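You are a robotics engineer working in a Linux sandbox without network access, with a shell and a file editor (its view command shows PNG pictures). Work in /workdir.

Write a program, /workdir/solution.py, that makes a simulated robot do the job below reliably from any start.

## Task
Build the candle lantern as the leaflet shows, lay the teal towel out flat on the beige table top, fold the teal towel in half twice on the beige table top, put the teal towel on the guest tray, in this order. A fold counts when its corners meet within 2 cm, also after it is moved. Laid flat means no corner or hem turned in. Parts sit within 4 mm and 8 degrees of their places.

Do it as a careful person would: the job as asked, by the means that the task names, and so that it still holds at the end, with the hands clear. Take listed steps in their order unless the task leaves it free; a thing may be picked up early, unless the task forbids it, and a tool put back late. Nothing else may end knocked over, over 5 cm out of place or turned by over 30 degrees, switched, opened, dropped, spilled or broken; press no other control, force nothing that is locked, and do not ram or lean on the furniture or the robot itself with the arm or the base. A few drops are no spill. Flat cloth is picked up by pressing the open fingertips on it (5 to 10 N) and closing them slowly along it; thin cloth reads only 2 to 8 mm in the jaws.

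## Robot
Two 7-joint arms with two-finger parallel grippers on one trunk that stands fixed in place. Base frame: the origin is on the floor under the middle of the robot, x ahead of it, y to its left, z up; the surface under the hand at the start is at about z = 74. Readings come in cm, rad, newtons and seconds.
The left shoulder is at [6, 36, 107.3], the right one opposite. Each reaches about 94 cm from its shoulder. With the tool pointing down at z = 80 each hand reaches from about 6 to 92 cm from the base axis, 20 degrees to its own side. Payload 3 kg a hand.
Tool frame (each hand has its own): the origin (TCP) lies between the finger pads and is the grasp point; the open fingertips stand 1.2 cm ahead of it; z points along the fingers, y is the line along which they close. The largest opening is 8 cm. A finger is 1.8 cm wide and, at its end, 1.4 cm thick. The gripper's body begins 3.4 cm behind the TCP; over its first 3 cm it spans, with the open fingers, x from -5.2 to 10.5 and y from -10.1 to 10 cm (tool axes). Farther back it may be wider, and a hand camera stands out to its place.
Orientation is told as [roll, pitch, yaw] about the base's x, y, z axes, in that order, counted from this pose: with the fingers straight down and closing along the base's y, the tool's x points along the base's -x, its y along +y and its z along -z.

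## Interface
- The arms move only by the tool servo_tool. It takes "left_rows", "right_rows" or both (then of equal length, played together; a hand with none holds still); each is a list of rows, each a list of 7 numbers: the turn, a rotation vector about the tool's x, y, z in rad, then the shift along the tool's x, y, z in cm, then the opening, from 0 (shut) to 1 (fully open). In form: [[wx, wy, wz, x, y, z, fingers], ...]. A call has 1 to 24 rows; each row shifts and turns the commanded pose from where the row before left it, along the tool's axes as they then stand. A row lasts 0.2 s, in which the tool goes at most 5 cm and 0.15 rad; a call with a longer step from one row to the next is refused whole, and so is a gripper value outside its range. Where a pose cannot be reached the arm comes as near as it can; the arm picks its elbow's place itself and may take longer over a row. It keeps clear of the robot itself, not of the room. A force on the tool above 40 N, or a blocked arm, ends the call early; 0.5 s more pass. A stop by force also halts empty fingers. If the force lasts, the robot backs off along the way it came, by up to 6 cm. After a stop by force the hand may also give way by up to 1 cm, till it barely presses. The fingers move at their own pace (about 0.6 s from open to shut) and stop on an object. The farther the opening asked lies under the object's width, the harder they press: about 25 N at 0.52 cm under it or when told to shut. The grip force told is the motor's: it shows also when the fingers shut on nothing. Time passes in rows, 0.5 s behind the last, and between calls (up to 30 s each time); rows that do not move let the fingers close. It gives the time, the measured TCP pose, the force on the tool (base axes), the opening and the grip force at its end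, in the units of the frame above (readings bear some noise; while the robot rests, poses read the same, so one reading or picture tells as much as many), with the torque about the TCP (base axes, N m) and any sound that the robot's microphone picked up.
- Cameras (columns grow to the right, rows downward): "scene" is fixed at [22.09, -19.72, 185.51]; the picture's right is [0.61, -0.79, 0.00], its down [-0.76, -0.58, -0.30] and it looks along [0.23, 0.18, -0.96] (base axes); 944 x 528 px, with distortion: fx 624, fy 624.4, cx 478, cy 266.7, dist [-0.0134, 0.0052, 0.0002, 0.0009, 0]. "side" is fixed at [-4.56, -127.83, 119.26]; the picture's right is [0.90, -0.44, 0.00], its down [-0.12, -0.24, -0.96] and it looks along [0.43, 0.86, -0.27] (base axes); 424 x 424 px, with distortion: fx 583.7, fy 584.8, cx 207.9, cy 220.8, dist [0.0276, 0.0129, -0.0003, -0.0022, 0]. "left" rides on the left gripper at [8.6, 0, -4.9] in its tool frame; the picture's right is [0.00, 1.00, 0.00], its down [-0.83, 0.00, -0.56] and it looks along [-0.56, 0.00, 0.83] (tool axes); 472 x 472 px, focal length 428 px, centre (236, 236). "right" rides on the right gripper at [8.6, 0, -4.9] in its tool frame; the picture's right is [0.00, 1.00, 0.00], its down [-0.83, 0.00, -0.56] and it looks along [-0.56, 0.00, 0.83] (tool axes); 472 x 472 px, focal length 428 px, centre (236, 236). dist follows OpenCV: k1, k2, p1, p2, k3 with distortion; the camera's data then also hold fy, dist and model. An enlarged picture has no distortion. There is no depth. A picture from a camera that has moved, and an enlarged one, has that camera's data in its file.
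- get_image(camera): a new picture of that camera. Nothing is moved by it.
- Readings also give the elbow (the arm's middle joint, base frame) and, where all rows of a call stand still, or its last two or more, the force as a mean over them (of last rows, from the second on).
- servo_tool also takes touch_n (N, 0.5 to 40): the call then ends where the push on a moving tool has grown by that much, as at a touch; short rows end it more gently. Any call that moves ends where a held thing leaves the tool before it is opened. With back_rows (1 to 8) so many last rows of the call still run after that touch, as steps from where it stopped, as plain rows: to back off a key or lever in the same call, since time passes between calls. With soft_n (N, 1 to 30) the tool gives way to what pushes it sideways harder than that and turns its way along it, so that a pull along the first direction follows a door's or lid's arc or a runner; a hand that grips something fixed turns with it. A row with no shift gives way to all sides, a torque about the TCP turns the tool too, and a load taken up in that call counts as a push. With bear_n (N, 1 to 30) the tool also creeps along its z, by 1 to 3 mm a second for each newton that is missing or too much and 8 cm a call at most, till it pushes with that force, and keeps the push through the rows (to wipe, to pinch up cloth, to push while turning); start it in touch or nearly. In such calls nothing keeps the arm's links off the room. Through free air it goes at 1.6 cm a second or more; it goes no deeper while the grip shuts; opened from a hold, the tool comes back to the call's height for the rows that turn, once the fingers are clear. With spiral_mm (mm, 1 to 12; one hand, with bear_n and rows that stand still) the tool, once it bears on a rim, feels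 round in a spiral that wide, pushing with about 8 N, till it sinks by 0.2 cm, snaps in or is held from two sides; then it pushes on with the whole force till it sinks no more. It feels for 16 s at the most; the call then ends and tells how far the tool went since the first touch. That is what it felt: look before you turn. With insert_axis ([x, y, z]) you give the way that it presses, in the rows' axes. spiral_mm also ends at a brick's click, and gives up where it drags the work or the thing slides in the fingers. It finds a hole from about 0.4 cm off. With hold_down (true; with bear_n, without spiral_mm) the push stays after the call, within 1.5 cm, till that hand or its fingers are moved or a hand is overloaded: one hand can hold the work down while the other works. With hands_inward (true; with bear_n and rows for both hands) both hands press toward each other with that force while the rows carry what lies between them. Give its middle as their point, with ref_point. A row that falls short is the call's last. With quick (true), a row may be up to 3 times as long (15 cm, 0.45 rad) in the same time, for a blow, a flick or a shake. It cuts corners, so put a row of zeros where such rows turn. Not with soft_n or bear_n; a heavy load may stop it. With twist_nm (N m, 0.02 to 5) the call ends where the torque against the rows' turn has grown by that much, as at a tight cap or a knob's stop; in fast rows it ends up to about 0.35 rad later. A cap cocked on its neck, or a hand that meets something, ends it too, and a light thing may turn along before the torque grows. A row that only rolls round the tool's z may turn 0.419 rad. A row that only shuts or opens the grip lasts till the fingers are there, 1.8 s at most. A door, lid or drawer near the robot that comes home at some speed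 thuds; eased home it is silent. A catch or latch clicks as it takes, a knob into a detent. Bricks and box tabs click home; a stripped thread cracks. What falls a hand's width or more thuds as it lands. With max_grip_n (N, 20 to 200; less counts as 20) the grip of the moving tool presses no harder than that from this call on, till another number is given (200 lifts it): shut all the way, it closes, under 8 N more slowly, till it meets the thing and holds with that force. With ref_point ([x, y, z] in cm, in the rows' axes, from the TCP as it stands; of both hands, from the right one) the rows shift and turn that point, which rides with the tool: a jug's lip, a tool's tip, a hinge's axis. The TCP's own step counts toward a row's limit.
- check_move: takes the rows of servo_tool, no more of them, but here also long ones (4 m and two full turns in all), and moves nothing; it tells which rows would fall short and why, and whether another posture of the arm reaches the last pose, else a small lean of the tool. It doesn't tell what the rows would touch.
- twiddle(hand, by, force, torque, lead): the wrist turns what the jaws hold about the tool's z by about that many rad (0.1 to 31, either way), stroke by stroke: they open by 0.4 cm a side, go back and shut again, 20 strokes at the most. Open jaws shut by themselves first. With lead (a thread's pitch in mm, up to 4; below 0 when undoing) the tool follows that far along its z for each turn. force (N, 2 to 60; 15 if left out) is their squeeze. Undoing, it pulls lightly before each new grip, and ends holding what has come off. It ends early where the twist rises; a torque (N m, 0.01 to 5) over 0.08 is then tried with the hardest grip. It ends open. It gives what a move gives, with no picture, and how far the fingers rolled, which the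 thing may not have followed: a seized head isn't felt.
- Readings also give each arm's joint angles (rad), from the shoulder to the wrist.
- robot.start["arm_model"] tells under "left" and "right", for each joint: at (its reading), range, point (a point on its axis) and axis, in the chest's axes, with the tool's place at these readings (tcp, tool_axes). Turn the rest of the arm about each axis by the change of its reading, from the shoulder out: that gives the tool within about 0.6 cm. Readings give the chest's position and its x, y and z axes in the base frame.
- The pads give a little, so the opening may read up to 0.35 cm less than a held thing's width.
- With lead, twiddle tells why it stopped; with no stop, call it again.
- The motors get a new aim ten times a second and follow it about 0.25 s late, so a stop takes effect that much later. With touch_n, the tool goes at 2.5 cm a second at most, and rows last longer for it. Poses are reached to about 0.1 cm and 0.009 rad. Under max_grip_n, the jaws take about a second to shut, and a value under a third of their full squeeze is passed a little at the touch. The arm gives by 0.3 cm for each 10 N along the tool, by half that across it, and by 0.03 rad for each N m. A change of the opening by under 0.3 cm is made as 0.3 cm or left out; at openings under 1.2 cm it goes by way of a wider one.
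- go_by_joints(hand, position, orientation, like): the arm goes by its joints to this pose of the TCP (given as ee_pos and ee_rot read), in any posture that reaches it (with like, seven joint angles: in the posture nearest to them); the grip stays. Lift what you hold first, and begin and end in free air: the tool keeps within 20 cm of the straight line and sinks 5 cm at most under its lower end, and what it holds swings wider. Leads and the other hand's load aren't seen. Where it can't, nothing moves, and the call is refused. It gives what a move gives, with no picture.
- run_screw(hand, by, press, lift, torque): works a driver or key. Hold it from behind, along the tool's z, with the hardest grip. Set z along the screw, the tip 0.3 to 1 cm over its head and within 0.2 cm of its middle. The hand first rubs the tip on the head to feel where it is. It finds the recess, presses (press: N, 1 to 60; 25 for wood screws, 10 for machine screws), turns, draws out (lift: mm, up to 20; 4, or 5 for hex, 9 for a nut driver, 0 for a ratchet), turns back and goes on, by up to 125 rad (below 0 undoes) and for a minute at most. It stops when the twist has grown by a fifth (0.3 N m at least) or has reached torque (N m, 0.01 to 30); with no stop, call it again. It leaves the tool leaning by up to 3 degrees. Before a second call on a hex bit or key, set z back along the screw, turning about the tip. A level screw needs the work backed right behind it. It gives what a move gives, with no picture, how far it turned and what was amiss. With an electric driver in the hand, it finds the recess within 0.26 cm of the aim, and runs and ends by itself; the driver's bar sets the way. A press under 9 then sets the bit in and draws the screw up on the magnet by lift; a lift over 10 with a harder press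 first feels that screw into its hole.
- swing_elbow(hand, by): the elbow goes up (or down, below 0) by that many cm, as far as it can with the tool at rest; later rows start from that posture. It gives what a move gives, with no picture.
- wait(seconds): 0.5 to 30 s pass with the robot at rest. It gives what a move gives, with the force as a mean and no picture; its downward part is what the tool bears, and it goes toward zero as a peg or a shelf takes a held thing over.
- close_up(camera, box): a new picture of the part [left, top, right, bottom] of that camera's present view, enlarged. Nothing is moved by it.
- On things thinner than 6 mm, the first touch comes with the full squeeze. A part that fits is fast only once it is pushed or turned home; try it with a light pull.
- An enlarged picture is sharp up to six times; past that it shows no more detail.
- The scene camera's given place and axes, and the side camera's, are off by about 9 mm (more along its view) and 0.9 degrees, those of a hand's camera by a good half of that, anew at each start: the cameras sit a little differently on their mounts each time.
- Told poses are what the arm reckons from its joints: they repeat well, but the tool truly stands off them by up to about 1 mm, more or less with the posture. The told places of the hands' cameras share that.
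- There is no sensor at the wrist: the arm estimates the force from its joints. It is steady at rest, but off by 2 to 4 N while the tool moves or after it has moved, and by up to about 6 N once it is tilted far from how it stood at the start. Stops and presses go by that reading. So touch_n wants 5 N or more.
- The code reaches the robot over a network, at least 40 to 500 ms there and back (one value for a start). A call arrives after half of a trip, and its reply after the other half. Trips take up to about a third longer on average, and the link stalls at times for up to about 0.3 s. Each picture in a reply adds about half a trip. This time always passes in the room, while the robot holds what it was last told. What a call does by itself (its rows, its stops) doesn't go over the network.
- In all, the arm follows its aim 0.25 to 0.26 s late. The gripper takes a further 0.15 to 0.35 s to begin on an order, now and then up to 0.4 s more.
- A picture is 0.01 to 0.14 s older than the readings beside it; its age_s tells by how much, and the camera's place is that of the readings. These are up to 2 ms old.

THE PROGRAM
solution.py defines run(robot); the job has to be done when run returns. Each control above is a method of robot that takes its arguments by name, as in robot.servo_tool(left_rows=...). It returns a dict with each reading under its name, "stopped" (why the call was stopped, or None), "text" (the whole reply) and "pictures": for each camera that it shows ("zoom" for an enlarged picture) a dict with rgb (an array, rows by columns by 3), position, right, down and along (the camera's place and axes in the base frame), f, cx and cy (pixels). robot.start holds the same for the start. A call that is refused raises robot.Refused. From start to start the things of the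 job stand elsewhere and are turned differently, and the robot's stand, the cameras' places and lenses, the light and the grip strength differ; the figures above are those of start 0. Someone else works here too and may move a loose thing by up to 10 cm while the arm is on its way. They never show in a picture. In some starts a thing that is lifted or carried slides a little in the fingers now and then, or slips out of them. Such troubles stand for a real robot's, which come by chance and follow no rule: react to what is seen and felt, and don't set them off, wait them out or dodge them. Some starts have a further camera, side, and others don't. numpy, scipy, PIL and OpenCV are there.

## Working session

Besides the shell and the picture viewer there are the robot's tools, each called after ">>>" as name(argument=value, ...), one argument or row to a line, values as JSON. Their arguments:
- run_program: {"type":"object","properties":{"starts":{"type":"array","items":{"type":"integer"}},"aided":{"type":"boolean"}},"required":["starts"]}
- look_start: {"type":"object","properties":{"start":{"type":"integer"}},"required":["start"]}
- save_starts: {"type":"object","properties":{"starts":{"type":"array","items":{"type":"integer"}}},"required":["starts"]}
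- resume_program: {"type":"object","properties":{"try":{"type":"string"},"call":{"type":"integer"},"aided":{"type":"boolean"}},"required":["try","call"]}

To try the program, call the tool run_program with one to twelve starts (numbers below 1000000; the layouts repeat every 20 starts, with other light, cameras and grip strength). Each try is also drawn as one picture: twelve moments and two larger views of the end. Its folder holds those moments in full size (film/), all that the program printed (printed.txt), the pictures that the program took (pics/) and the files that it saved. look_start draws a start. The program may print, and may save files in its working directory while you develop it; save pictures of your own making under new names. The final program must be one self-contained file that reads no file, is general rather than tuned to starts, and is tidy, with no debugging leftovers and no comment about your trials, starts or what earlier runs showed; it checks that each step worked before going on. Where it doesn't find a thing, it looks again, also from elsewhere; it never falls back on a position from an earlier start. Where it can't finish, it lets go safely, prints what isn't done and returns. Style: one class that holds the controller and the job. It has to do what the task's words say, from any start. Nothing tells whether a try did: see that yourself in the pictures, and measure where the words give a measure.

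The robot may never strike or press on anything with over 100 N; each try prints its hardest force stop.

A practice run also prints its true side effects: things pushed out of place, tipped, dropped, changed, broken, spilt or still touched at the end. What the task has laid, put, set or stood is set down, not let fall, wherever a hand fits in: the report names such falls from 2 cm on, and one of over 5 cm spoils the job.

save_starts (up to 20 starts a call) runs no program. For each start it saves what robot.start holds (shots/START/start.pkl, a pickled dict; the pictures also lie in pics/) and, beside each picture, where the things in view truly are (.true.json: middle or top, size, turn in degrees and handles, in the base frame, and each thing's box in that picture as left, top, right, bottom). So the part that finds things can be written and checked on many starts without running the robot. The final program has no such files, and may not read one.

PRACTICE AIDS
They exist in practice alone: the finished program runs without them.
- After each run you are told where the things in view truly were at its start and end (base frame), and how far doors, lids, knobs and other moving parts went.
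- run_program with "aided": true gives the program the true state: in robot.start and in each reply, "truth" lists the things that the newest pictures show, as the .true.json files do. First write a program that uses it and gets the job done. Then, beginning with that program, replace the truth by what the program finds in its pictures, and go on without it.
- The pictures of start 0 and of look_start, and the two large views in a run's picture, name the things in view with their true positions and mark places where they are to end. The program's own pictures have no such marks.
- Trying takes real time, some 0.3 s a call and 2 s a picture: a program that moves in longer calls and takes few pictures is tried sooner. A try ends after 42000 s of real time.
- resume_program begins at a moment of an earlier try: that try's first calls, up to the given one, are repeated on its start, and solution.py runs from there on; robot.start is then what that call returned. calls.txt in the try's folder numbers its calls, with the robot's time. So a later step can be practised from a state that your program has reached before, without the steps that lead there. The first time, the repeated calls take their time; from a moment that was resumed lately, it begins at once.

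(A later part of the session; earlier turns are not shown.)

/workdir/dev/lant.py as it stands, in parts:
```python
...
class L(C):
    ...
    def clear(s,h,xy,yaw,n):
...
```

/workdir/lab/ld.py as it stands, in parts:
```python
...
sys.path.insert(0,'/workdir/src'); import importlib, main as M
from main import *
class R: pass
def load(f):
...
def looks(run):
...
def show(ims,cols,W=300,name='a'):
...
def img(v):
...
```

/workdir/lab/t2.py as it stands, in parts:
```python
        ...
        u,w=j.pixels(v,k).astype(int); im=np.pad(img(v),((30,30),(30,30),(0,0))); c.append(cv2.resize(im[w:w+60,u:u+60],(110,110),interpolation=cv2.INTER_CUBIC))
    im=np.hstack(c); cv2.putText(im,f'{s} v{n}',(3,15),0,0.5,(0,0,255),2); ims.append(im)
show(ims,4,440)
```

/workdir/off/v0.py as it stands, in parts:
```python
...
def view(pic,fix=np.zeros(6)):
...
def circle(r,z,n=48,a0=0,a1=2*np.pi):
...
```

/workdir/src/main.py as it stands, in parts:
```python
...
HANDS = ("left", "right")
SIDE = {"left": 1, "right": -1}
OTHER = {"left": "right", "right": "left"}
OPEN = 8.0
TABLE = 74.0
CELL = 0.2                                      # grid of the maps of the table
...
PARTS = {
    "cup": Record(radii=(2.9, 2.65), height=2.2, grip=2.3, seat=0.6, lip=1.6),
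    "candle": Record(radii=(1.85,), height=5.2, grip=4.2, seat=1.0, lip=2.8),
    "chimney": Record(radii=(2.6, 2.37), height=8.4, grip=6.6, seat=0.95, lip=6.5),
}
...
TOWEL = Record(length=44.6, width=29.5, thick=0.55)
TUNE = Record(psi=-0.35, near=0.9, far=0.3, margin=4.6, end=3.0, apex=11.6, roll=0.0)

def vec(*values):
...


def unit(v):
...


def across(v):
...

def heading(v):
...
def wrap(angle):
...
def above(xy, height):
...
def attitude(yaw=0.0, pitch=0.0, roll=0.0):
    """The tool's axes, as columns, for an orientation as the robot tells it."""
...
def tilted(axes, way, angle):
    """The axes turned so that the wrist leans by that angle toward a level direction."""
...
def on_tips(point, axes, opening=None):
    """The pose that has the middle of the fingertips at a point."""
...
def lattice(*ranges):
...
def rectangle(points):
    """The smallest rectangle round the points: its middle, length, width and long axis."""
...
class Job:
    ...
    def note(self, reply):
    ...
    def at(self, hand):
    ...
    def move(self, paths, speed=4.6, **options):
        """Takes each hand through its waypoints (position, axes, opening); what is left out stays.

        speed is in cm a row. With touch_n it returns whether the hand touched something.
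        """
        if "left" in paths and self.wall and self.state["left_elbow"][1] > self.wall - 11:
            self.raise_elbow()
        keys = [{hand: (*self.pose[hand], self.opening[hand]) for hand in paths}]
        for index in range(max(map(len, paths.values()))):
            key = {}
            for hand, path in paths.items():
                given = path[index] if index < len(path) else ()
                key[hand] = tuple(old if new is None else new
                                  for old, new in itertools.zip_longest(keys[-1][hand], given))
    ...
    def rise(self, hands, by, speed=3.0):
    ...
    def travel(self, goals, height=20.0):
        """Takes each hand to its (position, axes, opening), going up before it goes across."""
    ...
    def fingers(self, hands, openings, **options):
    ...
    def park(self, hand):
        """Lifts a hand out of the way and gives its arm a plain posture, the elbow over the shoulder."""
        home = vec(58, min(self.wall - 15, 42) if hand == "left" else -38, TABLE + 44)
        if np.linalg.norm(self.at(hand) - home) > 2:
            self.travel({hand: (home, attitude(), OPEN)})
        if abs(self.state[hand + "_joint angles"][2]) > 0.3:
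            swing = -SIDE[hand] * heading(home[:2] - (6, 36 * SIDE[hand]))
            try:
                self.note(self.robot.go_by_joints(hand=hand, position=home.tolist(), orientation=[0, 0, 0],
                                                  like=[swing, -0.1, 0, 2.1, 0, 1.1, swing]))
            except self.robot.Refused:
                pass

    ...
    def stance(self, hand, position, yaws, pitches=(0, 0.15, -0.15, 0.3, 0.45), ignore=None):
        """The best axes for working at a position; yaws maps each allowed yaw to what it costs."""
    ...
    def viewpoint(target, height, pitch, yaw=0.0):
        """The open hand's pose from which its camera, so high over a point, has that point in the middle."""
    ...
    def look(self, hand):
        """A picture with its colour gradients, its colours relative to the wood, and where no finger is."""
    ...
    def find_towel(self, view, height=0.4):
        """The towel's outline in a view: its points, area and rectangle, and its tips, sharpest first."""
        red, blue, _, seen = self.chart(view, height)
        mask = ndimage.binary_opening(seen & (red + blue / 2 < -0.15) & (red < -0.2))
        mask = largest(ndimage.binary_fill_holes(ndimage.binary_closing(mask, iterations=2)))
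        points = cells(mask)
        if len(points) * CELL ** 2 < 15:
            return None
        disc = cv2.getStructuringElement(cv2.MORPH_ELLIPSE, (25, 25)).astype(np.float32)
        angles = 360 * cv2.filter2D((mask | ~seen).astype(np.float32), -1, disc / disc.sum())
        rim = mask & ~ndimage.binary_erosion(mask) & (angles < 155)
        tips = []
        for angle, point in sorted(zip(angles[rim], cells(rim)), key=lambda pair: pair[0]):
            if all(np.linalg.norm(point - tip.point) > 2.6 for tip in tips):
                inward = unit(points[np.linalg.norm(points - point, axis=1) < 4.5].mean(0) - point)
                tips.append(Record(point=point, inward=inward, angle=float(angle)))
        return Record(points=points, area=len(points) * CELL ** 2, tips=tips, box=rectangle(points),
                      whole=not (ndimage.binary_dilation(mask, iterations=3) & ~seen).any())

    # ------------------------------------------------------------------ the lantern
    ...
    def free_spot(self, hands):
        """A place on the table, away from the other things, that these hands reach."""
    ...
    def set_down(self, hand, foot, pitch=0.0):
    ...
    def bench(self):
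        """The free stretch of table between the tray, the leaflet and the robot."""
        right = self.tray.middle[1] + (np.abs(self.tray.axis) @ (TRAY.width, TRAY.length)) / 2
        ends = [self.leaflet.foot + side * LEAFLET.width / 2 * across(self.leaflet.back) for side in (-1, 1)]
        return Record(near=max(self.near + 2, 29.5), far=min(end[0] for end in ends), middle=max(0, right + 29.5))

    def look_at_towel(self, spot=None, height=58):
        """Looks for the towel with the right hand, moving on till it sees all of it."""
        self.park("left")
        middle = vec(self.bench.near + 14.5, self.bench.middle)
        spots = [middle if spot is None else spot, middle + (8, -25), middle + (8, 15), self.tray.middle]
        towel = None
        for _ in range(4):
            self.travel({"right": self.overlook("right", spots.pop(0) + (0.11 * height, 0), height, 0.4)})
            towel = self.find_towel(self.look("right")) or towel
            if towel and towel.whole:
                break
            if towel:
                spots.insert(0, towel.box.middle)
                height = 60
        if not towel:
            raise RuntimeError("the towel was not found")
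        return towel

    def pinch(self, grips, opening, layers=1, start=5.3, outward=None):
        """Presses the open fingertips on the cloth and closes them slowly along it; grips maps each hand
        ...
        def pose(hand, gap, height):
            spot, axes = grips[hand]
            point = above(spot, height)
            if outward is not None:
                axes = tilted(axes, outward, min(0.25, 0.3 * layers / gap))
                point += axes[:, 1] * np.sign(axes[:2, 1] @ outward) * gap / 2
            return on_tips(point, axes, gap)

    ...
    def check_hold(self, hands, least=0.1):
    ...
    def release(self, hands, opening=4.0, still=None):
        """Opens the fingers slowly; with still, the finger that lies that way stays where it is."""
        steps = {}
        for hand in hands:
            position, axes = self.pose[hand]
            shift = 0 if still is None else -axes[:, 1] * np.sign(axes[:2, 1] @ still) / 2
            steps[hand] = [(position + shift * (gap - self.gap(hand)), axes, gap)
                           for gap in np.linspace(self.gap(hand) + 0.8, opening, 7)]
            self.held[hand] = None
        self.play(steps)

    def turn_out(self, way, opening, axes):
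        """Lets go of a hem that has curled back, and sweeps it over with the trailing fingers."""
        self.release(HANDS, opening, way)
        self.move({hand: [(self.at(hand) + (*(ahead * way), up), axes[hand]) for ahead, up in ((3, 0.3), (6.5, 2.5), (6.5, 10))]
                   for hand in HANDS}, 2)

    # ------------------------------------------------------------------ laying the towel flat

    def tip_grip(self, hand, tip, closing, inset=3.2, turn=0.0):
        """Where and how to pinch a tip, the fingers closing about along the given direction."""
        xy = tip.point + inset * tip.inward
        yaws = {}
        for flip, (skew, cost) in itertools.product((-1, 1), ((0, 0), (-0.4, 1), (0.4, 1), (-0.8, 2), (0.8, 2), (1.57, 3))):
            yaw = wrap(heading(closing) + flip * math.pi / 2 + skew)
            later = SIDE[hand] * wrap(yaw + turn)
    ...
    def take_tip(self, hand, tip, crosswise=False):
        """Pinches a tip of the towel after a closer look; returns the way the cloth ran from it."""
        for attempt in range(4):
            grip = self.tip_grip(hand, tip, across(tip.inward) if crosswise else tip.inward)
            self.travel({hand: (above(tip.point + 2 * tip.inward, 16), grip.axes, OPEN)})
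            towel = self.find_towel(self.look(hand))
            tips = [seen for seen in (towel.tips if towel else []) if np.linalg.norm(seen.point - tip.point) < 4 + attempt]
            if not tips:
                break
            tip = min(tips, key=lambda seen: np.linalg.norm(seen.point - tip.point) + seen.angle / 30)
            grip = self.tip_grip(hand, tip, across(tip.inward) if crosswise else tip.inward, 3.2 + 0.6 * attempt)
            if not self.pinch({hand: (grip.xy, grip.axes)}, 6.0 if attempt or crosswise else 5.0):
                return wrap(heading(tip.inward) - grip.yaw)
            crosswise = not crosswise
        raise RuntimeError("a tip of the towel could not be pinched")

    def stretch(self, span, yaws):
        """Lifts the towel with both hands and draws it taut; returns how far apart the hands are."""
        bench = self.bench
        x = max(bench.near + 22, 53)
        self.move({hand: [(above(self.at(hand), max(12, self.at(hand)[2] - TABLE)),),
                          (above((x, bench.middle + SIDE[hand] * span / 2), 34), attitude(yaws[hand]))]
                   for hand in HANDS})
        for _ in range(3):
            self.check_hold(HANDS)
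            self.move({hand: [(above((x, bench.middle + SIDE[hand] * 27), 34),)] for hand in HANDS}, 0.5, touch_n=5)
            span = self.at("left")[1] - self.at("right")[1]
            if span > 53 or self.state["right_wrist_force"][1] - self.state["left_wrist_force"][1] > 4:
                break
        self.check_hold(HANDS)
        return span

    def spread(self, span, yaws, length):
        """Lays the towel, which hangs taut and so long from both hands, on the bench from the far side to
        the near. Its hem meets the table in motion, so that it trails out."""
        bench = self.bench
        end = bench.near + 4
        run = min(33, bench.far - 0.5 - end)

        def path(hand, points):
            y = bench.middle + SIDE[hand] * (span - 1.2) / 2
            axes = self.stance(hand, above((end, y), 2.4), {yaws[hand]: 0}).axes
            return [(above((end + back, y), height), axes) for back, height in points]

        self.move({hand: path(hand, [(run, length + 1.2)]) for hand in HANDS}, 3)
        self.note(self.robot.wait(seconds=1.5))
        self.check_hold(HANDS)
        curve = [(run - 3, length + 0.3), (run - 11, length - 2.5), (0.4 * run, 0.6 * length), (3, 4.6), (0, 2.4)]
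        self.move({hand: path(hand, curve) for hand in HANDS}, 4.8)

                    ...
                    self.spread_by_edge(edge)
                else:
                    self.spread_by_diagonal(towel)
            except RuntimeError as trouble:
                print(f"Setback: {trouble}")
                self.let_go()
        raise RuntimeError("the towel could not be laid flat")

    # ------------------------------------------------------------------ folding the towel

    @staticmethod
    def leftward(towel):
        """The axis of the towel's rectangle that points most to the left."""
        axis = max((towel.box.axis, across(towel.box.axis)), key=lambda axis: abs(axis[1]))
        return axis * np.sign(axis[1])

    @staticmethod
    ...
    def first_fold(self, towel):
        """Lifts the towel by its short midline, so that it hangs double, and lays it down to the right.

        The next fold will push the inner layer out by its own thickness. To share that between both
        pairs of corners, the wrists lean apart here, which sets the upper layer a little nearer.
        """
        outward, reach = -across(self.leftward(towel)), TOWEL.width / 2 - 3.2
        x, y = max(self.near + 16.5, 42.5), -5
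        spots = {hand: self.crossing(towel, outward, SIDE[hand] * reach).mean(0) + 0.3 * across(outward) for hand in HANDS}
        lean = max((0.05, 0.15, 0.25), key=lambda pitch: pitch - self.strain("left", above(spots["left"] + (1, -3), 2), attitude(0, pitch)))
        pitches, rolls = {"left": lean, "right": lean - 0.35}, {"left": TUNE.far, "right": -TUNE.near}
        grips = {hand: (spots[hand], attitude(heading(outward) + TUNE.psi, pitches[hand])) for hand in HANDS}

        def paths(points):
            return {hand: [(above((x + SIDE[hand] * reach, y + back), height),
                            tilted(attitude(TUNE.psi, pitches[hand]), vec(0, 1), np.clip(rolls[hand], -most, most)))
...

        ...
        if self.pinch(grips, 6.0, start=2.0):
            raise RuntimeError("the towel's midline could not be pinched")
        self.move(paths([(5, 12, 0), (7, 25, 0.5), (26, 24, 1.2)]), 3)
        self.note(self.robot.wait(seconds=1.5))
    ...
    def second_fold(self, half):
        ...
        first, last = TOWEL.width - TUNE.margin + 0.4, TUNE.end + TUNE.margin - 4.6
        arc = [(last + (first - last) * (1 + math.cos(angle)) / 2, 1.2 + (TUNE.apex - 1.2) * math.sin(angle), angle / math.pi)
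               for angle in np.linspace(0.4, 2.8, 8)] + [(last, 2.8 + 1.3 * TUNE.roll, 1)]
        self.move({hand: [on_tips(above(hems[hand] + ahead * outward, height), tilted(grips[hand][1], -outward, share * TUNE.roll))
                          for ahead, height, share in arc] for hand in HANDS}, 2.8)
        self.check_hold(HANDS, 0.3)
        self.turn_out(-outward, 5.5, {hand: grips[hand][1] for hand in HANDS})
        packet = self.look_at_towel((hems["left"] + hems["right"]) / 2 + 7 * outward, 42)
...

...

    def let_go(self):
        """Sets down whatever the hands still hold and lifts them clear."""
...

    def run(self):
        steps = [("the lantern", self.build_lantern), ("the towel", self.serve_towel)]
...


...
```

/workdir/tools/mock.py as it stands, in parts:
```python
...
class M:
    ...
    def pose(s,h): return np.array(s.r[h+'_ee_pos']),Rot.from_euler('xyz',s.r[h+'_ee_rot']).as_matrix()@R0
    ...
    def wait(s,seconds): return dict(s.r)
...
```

View /workdir/v/a.png

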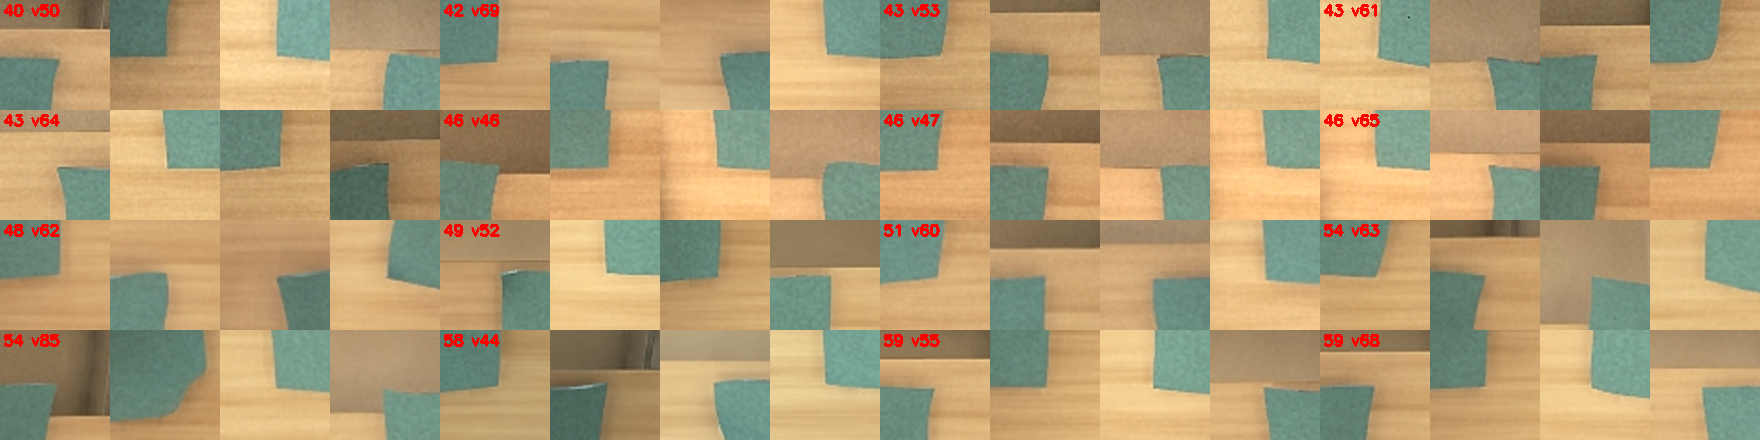

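```bash
cd /workdir && cp src/main.py src/main_v2.py
cat > /tmp/ed1.py <<'E'
import re
p='/workdir/src/main.py'; s=open(p).read()
def rep(a,b):
    global s
    assert s.count(a)==1,(s.count(a),a); s=s.replace(a,b)
def block(start,end,new):
    global s
    i=s.index(start); k=s.index(end,i); s=s[:i]+new+s[k:]
rep('TUNE = Record(psi=-0.35, near=0.9, far=0.3, margin=4.6, end=3.0, apex=11.6, roll=0.0)','TUNE = Record(psi=-0.15, near=0.5, far=0.5, margin=4.6, end=5.0, apex=10.4, gape=5.5, scoop=1, free=2.4)')
rep('self.state["left_elbow"][1] > self.wall - 11','self.state["left_elbow"][1] > max(39, self.wall - 15)')
rep('''        if np.linalg.norm(self.at(hand) - home) > 2:
''','''        if hand == "left" and self.at(hand)[0] < 46:
            self.travel({hand: (vec(54, self.at(hand)[1] + 4, max(self.at(hand)[2], TABLE + 18)),)}, 13)
        if np.linalg.norm(self.at(hand) - home) > 2:
''')
rep('rim = mask & ~ndimage.binary_erosion(mask) & (angles < 155)','rim = mask & ~ndimage.binary_erosion(mask) & (angles < max(155, angles[mask].min() + 10))')
rep('''tips=tips, box=rectangle(points),
                      whole=not (ndimage.binary_dilation(mask, iterations=3) & ~seen).any())
''','''tips=tips, box=rectangle(points), view=view,
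                      whole=not (ndimage.binary_dilation(mask, iterations=3) & ~seen).any())

    def hem_score(self, view, start, end):
        """The share of the way between two points along which the view shows an unbroken hem."""
        shares, offsets = lattice(np.linspace(0.08, 0.92, 50), np.arange(-2.5, 2.55, 0.1)).T
        points = start + np.outer(shares, end - start) + np.outer(offsets, unit(across(end - start)))
        pixels = self.pixels(view, np.c_[points, np.full(len(points), TABLE + 0.8)]).reshape(50, -1, 2)
        strip = cv2.remap(view.tint, pixels, None, cv2.INTER_LINEAR)
        steps = np.linalg.norm(ndimage.gaussian_filter(strip, (0.8, 1, 0), order=(0, 1, 0)), axis=2)
        best = np.zeros(steps.shape[1])
        for row in np.clip(steps / 0.02 - 0.5, 0, 1):
            best = ndimage.maximum_filter1d(best, 5) + row
        return best.max() / len(steps)
''')
rep('''near=max(self.near + 2, 29.5), far''','''near=max(self.near + 1.3, 25.5), far''')
rep('middle = vec(self.bench.near + 14.5, self.bench.middle)','middle = vec(max(self.near + 16.5, 42), self.bench.middle)')
rep('''                axes = tilted(axes, outward, min(0.25, 0.3 * layers / gap))
                point += axes[:, 1] * np.sign(axes[:2, 1] @ outward) * gap / 2
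''','''                sign = np.sign(axes[:2, 1] @ outward)
                axes = tilted(axes, sign * axes[:2, 1], min(0.25, 0.3 * layers / gap))
                point += sign * axes[:, 1] * gap / 2
''')
rep('''            steps[hand] = [(position + shift * (gap - self.gap(hand)), axes, gap)
                           for gap in np.linspace(self.gap(hand) + 0.8, opening, 7)]
''','''            steps[hand] = [(position + shift * (gap - self.gap(hand)) + (0, 0, 0.03 * row), axes, gap)
                           for row, gap in enumerate(np.linspace(self.gap(hand) + 0.8, opening, 7), 1)]
''')
block('    def turn_out(','    # ------------------------------------------------------------------ laying','''    def turn_out(self, way, opening):
        """Lets go of a hem that has curled back, and sweeps it over with the trailing fingers."""
        self.release(HANDS, opening, way)
        sweep = ((opening / 2 + 0.5, 0.1), (opening / 2 + 3.7, 2.3), (opening / 2 + 3.7, 8))
        self.move({hand: [(self.at(hand) + (*(ahead * way), up), tilted(self.pose[hand][1], -way, 0.1)) for ahead, up in sweep]
                   for hand in HANDS}, 2)

''')
rep('''            if not tips:
                break
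            tip = min(tips, key=lambda seen: np.linalg.norm(seen.point - tip.point) + seen.angle / 30)
''','''            if tips:
                tip = min(tips, key=lambda seen: np.linalg.norm(seen.point - tip.point) + seen.angle / 30)
            elif not towel or np.linalg.norm(towel.points - tip.point - 3 * tip.inward, axis=1).min() > 1:
                break
''')
rep('x = max(bench.near + 22, 53)','x = max(bench.near + 23, 53)')
block('    def spread(self','    # ------------------------------------------------------------------ folding','''    def spread(self, span, yaws, length, margin):
        """Lays the towel, which hangs so long from both hands, on the bench from the far side to the near.
        Its hem meets the table in motion, so that it trails out. margin is the cloth in the fingers."""
        bench = self.bench
        end = bench.near + margin
        run = min(length + 8, bench.far + 0.3 - end)

        def path(hand, points):
            y = bench.middle + SIDE[hand] * span / 2
            axes = self.stance(hand, above((end, y), 2.4), {yaws[hand]: 0}).axes
            return [(above((end + back, y), height), axes) for back, height in points]

        self.move({hand: path(hand, [(run, length + 1.2)]) for hand in HANDS}, 3)
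        self.note(self.robot.wait(seconds=1.5))
        self.check_hold(HANDS)
        curve = [(run - 3, length + 0.2), (run - 11, length - 2.7), (0.42 * run, 0.6 * length), (3.5, 4.4), (0, 2.4)]
        self.move({hand: path(hand, curve) for hand in HANDS}, 4.8)

    def trail(self, hand):
        """Hangs the towel from one hand and draws its end along the table; returns the tip of that end."""
        free, side = OTHER[hand], SIDE[hand]
        x, y = max(self.near + 18, 47), self.bench.middle
        for top, low in ((58, 22), (34, 9)):
            self.park(free)
            self.move({hand: [(above((x, y - side * 8), top), attitude(0, -0.04 * low))]})
            self.note(self.robot.wait(seconds=0.5))
            self.move({hand: [(above((x, y + side * 6), (top + low) / 2), attitude(0, -0.027 * low)),
                              (above((x, y + side * 27), low), attitude())],
                       free: [(), self.viewpoint(above((x, y - side * 6), 0), 40, 0.3)]})
            self.check_hold([hand])
            tail = self.find_towel(self.look(free))
            tip = min(tail.tips, key=lambda tip: side * tip.point[1], default=None) if tail else None
            if tip and side * (tip.point[1] - y) < 5:
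                return tip
        raise RuntimeError("the towel's hanging end was not found")

    def spread_by_diagonal(self, towel, skip):
        """Hangs the towel by a tip and takes the tip that hangs lowest, till both are opposite corners.

        A square tip is likely a true corner. So are those that trailed when the towel was last laid, and
        of a folded towel the near left one. skip passes over tips that were tried in vain.
        """
        folded = towel.area > 0.85 * towel.box.length * towel.box.width
        liking = vec(-0.2, 0.2) if folded else vec(0.12 * (towel.area > 450), 0)

        def hand_for(tip):
            return "left" if tip.point[1] > self.bench.middle + 4 else "right"

        def cost(tip):
            return abs(tip.angle - 105) / 25 + self.tip_grip(hand_for(tip), tip, tip.inward).cost - liking @ tip.point

        tip = sorted(towel.tips, key=cost)[skip % len(towel.tips)]
        hand = hand_for(tip)
        self.park(OTHER[hand])
        runs = {hand: self.take_tip(hand, tip)}
        self.rise([hand], 6)
        for hangs in range(1, 5):
            free, side = OTHER[hand], SIDE[hand]
            if self.held[free]:
                self.move({hand: [(self.at(hand) + (0, 0, 6),)], free: [(self.at(free) + (0, side * 6, -8),)]}, 3)
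                self.release([free], 5.0)
                self.move({free: [(self.at(free) + (0, -side * 8, 6),)]})
            runs[free] = self.take_tip(free, self.trail(hand), crosswise=True)
            yaws = {key: float(np.clip(wrap(-SIDE[key] * math.pi / 2 - runs[key]), -1.5, 1.5)) for key in HANDS}
            span = self.stretch(np.linalg.norm(self.at("left") - self.at("right")), yaws)
            if span > (47, 45, 40, 0)[hangs - 1]:
                break
            hand = free
        self.spread(span - 4, yaws, 25.5, 5.0)
        self.release(HANDS)
        self.rise(HANDS, 8)

    def square_tips(self, towel):
        """For each corner of the towel's rectangle, nearest first, the square tip that lies in it, or None."""
        box = towel.box
        corners = [box.middle + a * box.length / 2 * box.axis + b * box.width / 2 * across(box.axis)
                   for a in (-1, 1) for b in (-1, 1)]
        return [next((tip for tip in towel.tips if tip.angle < 131 and np.linalg.norm(tip.point - corner) < 3), None)
                for corner in sorted(corners, key=lambda corner: corner[0])]

    def long_edge(self, towel):
        """A long edge to lift the towel by, with a grip for each end; or None.

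        That is the near edge if it lies clean. Else it is the farthest one that shows from end to end,
        for one that runs under other cloth would wrap the towel round itself.
        """
        pairs, way = itertools.combinations(towel.tips, 2), 1
        near_tips = self.square_tips(towel)[:2]
        if all(near_tips) and towel.area > 0.9 * TOWEL.length * TOWEL.width and towel.box.width > TOWEL.width - 0.3:
            pairs, way = [near_tips], -1
        choices = []
        for pair in pairs:
            right, left = sorted(pair, key=lambda tip: tip.point[1])
            edge = left.point - right.point
            misfit, outward = np.linalg.norm(edge) - TOWEL.length, -way * unit(across(edge))
            behind = np.sum((towel.points - left.point) @ outward < 0) * CELL ** 2
            if edge[1] < 25 or not -7 < misfit < 2.5 or behind < 200 or min(left.angle, right.angle) > 135:
                continue
            score = self.hem_score(towel.view, right.point, left.point)
            if score > 0.66:
                tips, turn = {"left": left, "right": right}, math.pi / 2 - heading(edge)
                grips = {hand: self.tip_grip(hand, tips[hand], outward, turn=turn) for hand in HANDS}
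                cost = abs(misfit) / 2 - 8 * score + sum(max(0, tip.angle - 112) / 15 - 0.2 * tip.point[0] for tip in pair)
                choices.append(Record(cost=cost, tips=tips, grips=grips, turn=turn, outward=outward))
        return min(choices, key=lambda choice: choice.cost, default=None)

    def spread_by_edge(self, edge):
        missed, margin = HANDS, 3.6 if TUNE.scoop else 4.8
        self.travel({hand: (above(grip.xy, 15), grip.axes, 5.0) for hand, grip in edge.grips.items()})
        for extra in (0, 0.9, 1.8):
            spots = {hand: edge.grips[hand].xy + extra * edge.tips[hand].inward for hand in missed}
            if TUNE.scoop and not extra:
                missed = self.pinch({hand: (spots[hand] - 0.3 * edge.tips[hand].inward - 1.5 * edge.outward, edge.grips[hand].axes)
                                     for hand in missed}, 4.4, 1, 3.3, edge.outward)
            else:
                missed = self.pinch({hand: (spots[hand], edge.grips[hand].axes) for hand in missed}, 5.0 + extra / 2, start=3.3)
            if not missed:
                break
        else:
            raise RuntimeError("a corner of the towel could not be pinched")
        yaws = {hand: wrap(grip.yaw + edge.turn) for hand, grip in edge.grips.items()}
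        span = self.stretch(min(np.linalg.norm(self.at("left") - self.at("right")), 36), yaws)
        self.spread(span - (1.2 if span < 45 else 4), yaws, TOWEL.width + 1.7 - margin, margin)
        if edge.outward[0] > 0:
            self.turn_out(vec(-1, 0), TUNE.free)
        else:
            self.release(HANDS, 6.0, vec(1, 0))
            self.rise(HANDS, 8)

    def lies_flat(self, towel):
        """Whether the outline is that of the whole towel, with four square corners, all on the table."""
        return (all(self.square_tips(towel)) and towel.area > 0.962 * TOWEL.length * TOWEL.width
                and abs(towel.box.axis[1]) > 0.85 and towel.points[:, 0].min() > self.near - 0.6)

    def flatten(self):
        """Spreads the towel till it lies flat; returns its outline."""
        lifts = setbacks = 0
        for _ in range(24):
            try:
                towel = self.look_at_towel()
                if self.lies_flat(towel):
                    return towel
                edge = self.long_edge(towel) if lifts < 6 and setbacks < 2 else None
                lifts = lifts + 1 if edge else 0
                if edge:
                    self.spread_by_edge(edge)
                else:
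                    self.spread_by_diagonal(towel, setbacks)
                setbacks = 0
            except RuntimeError as trouble:
                print(f"Setback: {trouble}")
                setbacks += 1
                self.let_go()
        raise RuntimeError("the towel could not be laid flat")

''')
rep('''        x, y = max(self.near + 16.5, 42.5), -5
''','''        x = max(self.near + 16.5, 42.5, min(self.bench.far - 21.5, 54))
        y = max(self.tray.middle[1] + 28.5, -13, 36 - math.sqrt(max(0, 77 ** 2 - (x + reach - 6) ** 2)))
''')
rep('''self.move(paths([(5, 12, 0), (7, 25, 0.5), (26, 24, 1.2)]), 3)''','''self.move(paths([(towel.box.middle[1] - y, 12, 0), (towel.box.middle[1] - y + 2, 25, 0.5), (26, 24, 1.2)]), 3)''')
rep('''for angle in np.linspace(0.4, 2.8, 8)] + [(last, 2.8 + 1.3 * TUNE.roll, 1)]
        self.move({hand: [on_tips(above(hems[hand] + ahead * outward, height), tilted(grips[hand][1], -outward, share * TUNE.roll))
                          for ahead, height, share in arc] for hand in HANDS}, 2.8)''','''for angle in np.linspace(0.4, 2.8, 8)] + [(last, 2.8)]
        self.move({hand: [on_tips(above(hems[hand] + ahead * outward, height), grips[hand][1]) for ahead, height in arc]
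                   for hand in HANDS}, 2.8)''')
rep('* math.sin(angle), angle / math.pi)','* math.sin(angle))')
rep('self.turn_out(-outward, 5.5, {hand: grips[hand][1] for hand in HANDS})','self.turn_out(-outward, TUNE.gape)')
block('    def let_go(self)','    def run(self)','''    def lay_down(self, hand):
        """Lays whatever a hand holds on a free part of the table."""
        if self.held[hand] in PARTS:
            self.set_down(hand, self.free_spot([hand]), math.asin(self.pose[hand][1][2, 0]))
            return
        x, y = max(self.near + 14, 46), self.bench.middle
        self.travel({hand: (above((x, y - 6 * SIDE[hand]), 26), attitude())})
        self.move({hand: [(above((x, y + 12 * SIDE[hand]), 9),)]}, 3)
        self.move({hand: [(above(self.at(hand), 4),)]}, 0.5, touch_n=8)
        self.release([hand])

    def let_go(self):
        """Sets down whatever the hands still hold and takes them clear."""
        for hand in HANDS:
            if self.gap(hand) < 0.1:
                if self.held[hand] in PARTS:
                    self.last_seen[self.held[hand]] = self.at(hand)
                self.held[hand] = None
        if all(self.held.values()):
            self.held["left"] = None
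        for hand in sorted(HANDS, key=lambda hand: bool(self.held[hand])):
            for _ in range(3):
                try:
                    if self.held[hand]:
                        self.lay_down(hand)
                    if self.gap(hand) < OPEN - 2:
                        self.fingers([hand], [min(OPEN, self.gap(hand) + 3)])
                    self.park(hand)
                    break
                except (RuntimeError, self.robot.Refused) as trouble:
                    print(f"Setback: {trouble}")

''')
open(p,'w').write(s)
E
python3 /tmp/ed1.py && cat tools/mock.py | head -70; sed -i 's/^from main import \*/from main import */' lab/ld.py; cat > lab/t1.py <<'E'
from ld import *
ims=[]
for s,n,a,f in looks(sys.argv[1]):
    if not 400<a: continue
    j,v,K=load(f); t=j.find_towel(v); im=img(v); j.near=25; j.tip_grip=lambda *a,**k:None
    if j.lies_flat(t) or (a<800 and t.area>0.86*t.box.length*t.box.width): continue
    e=j.long_edge(t)
    if e:
        P,Q=(j.pixels(v,above(x.point,0.5)).astype(int) for x in e.tips.values()); c=(255,255,0) if e.outward[0]>0 else (255,0,255)
        cv2.circle(im,tuple(P),7,c,2); cv2.circle(im,tuple(Q),7,c,2); cv2.putText(im,f"{100*j.hem_score(v,*[x.point for x in e.tips.values()]):.0f}",(400,340),0,0.9,c,2)
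    cv2.putText(im,f'{s} v{n}',(3,340),0,0.9,(0,0,255),2); ims.append(im)
print(len(ims)); show(ims,10,196)
E
cd lab && python3 t1.py 040
```

```text
# crude kinematic stand-in with a painter's renderer, to catch crashes before a real run
import pickle,json,glob,sys,runpy,os,numpy as np,cv2,math
from scipy.spatial.transform import Rotation as Rot
R0=np.diag([-1.,1.,-1.]); A=lambda *a:np.array(a,float)
class Refused(Exception): pass
PP={'brass candle cup':(2.9,2.2,(150,100,20)),'votive candle':(1.85,5.2,(215,205,180)),'amber glass chimney':(2.6,8.4,(170,90,30))}
class M:
    Refused=Refused
    def __init__(s,i):
        s.start=pickle.load(open(f'/workdir/shots/{i}/start.pkl','rb')); s.r={k:v for k,v in s.start.items() if k!='pictures'}
        T={t['name']+('_top' if 'top' in t else ''):t for f in glob.glob(f'/workdir/shots/{i}/pics/*.true.json') for t in json.load(open(f))['things']}
        s.cx,s.cy=T['beige table top_top']['top'][:2]; s.leaf=T['leaflet']; s.p={n:A(*T[n]['centre'][:2],74) for n in PP}; s.h={}; s.cloth=set()
        c=A(*T['teal towel']['centre'][:2]); s.tw=c+A((-9,-9),(-3,0),(-11,10),(0,6),(9,10),(8,-10)); s.stage=int(sys.argv[2]) if len(sys.argv)>2 else 0
        s.fail=set(map(int,sys.argv[3:])); s.ng=0
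    def pose(s,h): return np.array(s.r[h+'_ee_pos']),Rot.from_euler('xyz',s.r[h+'_ee_rot']).as_matrix()@R0
    def servo_tool(s,**k):
        rel=None; s.r['stopped']=None
        for h in('left','right'):
            p,R=s.pose(h); rows=k.get(h+'_rows') or []; assert len(rows)<=24; json.dumps(k)
            for w in rows:
                q=3 if k.get("quick") else 1; assert np.linalg.norm(w[:3])<=0.15*q and np.linalg.norm(w[3:6])<=5*q and 0<=w[6]<=1,w
                p=p+R@w[3:6]; R=R@Rot.from_rotvec(w[:3]).as_matrix(); g=w[6]*8
                if h in s.h:
                    n,o=s.h[h]; fl=74+(0 if p[1]>s.cy-22 else {2.9:.6,1.85:1,2.6:.95}[PP[n][0]]); p[2]=max(p[2],fl-o[2]); s.p[n]=p+o
                    if g>2*PP[n][0]: del s.h[h]
                    else: g=2*PP[n][0]
                elif h in s.cloth:
                    if g>2: s.cloth.discard(h); rel=p
                    else: g=1.6
                elif g==0 and s.r[h+'_finger_gap']>0:
                    s.ng+=1; n=min(PP,key=lambda n:np.linalg.norm(s.p[n][:2]-p[:2]))
                    if s.ng in s.fail: pass
                    elif np.linalg.norm(s.p[n][:2]-p[:2])<1 and 'bear_n' not in k: s.h[h]=(n,s.p[n]-p); g=2*PP[n][0]
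                    elif p[2]<79: s.cloth.add(h); g=1.6
                s.r[h+'_finger_gap']=round(g,2)
            s.r[h+'_ee_pos']=[round(float(x),2) for x in p]; s.r[h+'_ee_rot']=list(Rot.from_matrix(R@R0).as_euler('xyz'))
        if rel is not None and not s.cloth:
            s.stage+=1; x=rel[0]; y=(s.r['left_ee_pos'][1]+s.r['right_ee_pos'][1])/2; B=lambda x,y,a,b:A((x,y),(x+a,y),(x+a,y+b),(x,y+b))
            s.tw=[0,A((x,y-26.7),(x+24.6,y-10.4),(x+17.7,y),(x+24.6,y+10.4),(x,y+26.7)),B(x-4,y-22.3,29.5,44.6),B(x-3.2,y,29.5,22.5),B(x-4,y-11.2,15.5,22.5),B(x-11,rel[1]-5,22.5,15)][min(s.stage,5)]
        s.r['t']+=0.5+0.2*len(k.get('left_rows') or k.get('right_rows')); return dict(s.r)
    def swing_elbow(s,**k): return dict(s.r)
    def wait(s,seconds): return dict(s.r)
    def go_by_joints(s,hand,position,orientation,like=None):
        s.r[hand+"_ee_pos"]=list(position); s.r[hand+"_ee_rot"]=list(orientation); return dict(s.r)
    def get_image(s,camera):
        c=dict(s.start['pictures'][camera])
        if camera not in('left','right'): return {'pictures':{camera:c}}
        p,R=s.pose(camera); c.update(position=p+R@[8.6,0,-4.9],right=R@[0,1,0],down=R@[-.828,0,-.561],along=R@[-.561,0,.828]); im=np.full((472,472,3),(110,100,85),np.uint8)
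        def poly(P,col):
            d=(np.array(P,float)-c['position'])@np.array([c['right'],c['down'],c['along']]).T; o=[]
            for a,b in zip(d,np.roll(d,-1,0)):
                if a[2]>1: o.append(a)
                if (a[2]>1)!=(b[2]>1): o.append(a+(b-a)*(1-a[2])/(b[2]-a[2]))
            if len(o)>2: o=np.array(o); cv2.fillPoly(im,[np.int32(16*(236+427.6*o[:,:2]/o[:,2:]))],col,cv2.LINE_AA,4)
        box=lambda x,y,a,b,z:[(x-a,y-b,z),(x+a,y-b,z),(x+a,y+b,z),(x-a,y+b,z)]; an=np.linspace(0,6.283,48); disc=lambda q,r:q+np.c_[r*np.cos(an),r*np.sin(an),0*an]
        poly(box(s.cx,s.cy,35,65,74),(195,160,112)); a=math.radians(s.leaf['yaw']+90); n=A(math.cos(a),math.sin(a),0); t=A(-n[1],n[0],0); F=A(*s.leaf['centre'][:2],74)-9.65*n; U=14*n+A(0,0,26.5)
        poly([F-21*t,F+21*t,F+21*t+U,F-21*t+U],(200,195,180)); poly(box(s.cx-13,s.cy-34.5,17.5,11,76.2),(95,64,47)); poly(disc(A(s.cx+.5,s.cy-34.5,75.55),2.975),(60,40,30))
        poly(np.c_[s.tw,np.full(len(s.tw),74.4)],(100,130,115))
        for n,(r,H,col) in PP.items():
            for z in np.linspace(0,H,25): poly(disc(s.p[n]+[0,0,z],r),tuple(int(v*.7) for v in col))
            poly(disc(s.p[n]+[0,0,H],r),col)
            if r>2: poly(disc(s.p[n]+[0,0,H],r-.24),tuple(int(v*.6) for v in col))
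        c['rgb']=im; return {**({'truth':[{'name':'teal towel','own_corners':[[67.6,22.5,74.3],[38.3,22.3,74.3],[38.6,-22.3,74.3],[68.1,-22,74.3]]}]} if os.environ.get('TRUTH') else {}),'pictures':{camera:c},'stopped':None,'text':''}
os.makedirs('/tmp/mock',exist_ok=True); os.chdir('/tmp/mock'); os.system('rm -f p*.pkl')
runpy.run_path(os.environ.get('SOL','/workdir/solution.py'))['run'](M(int(sys.argv[1])))
75
```

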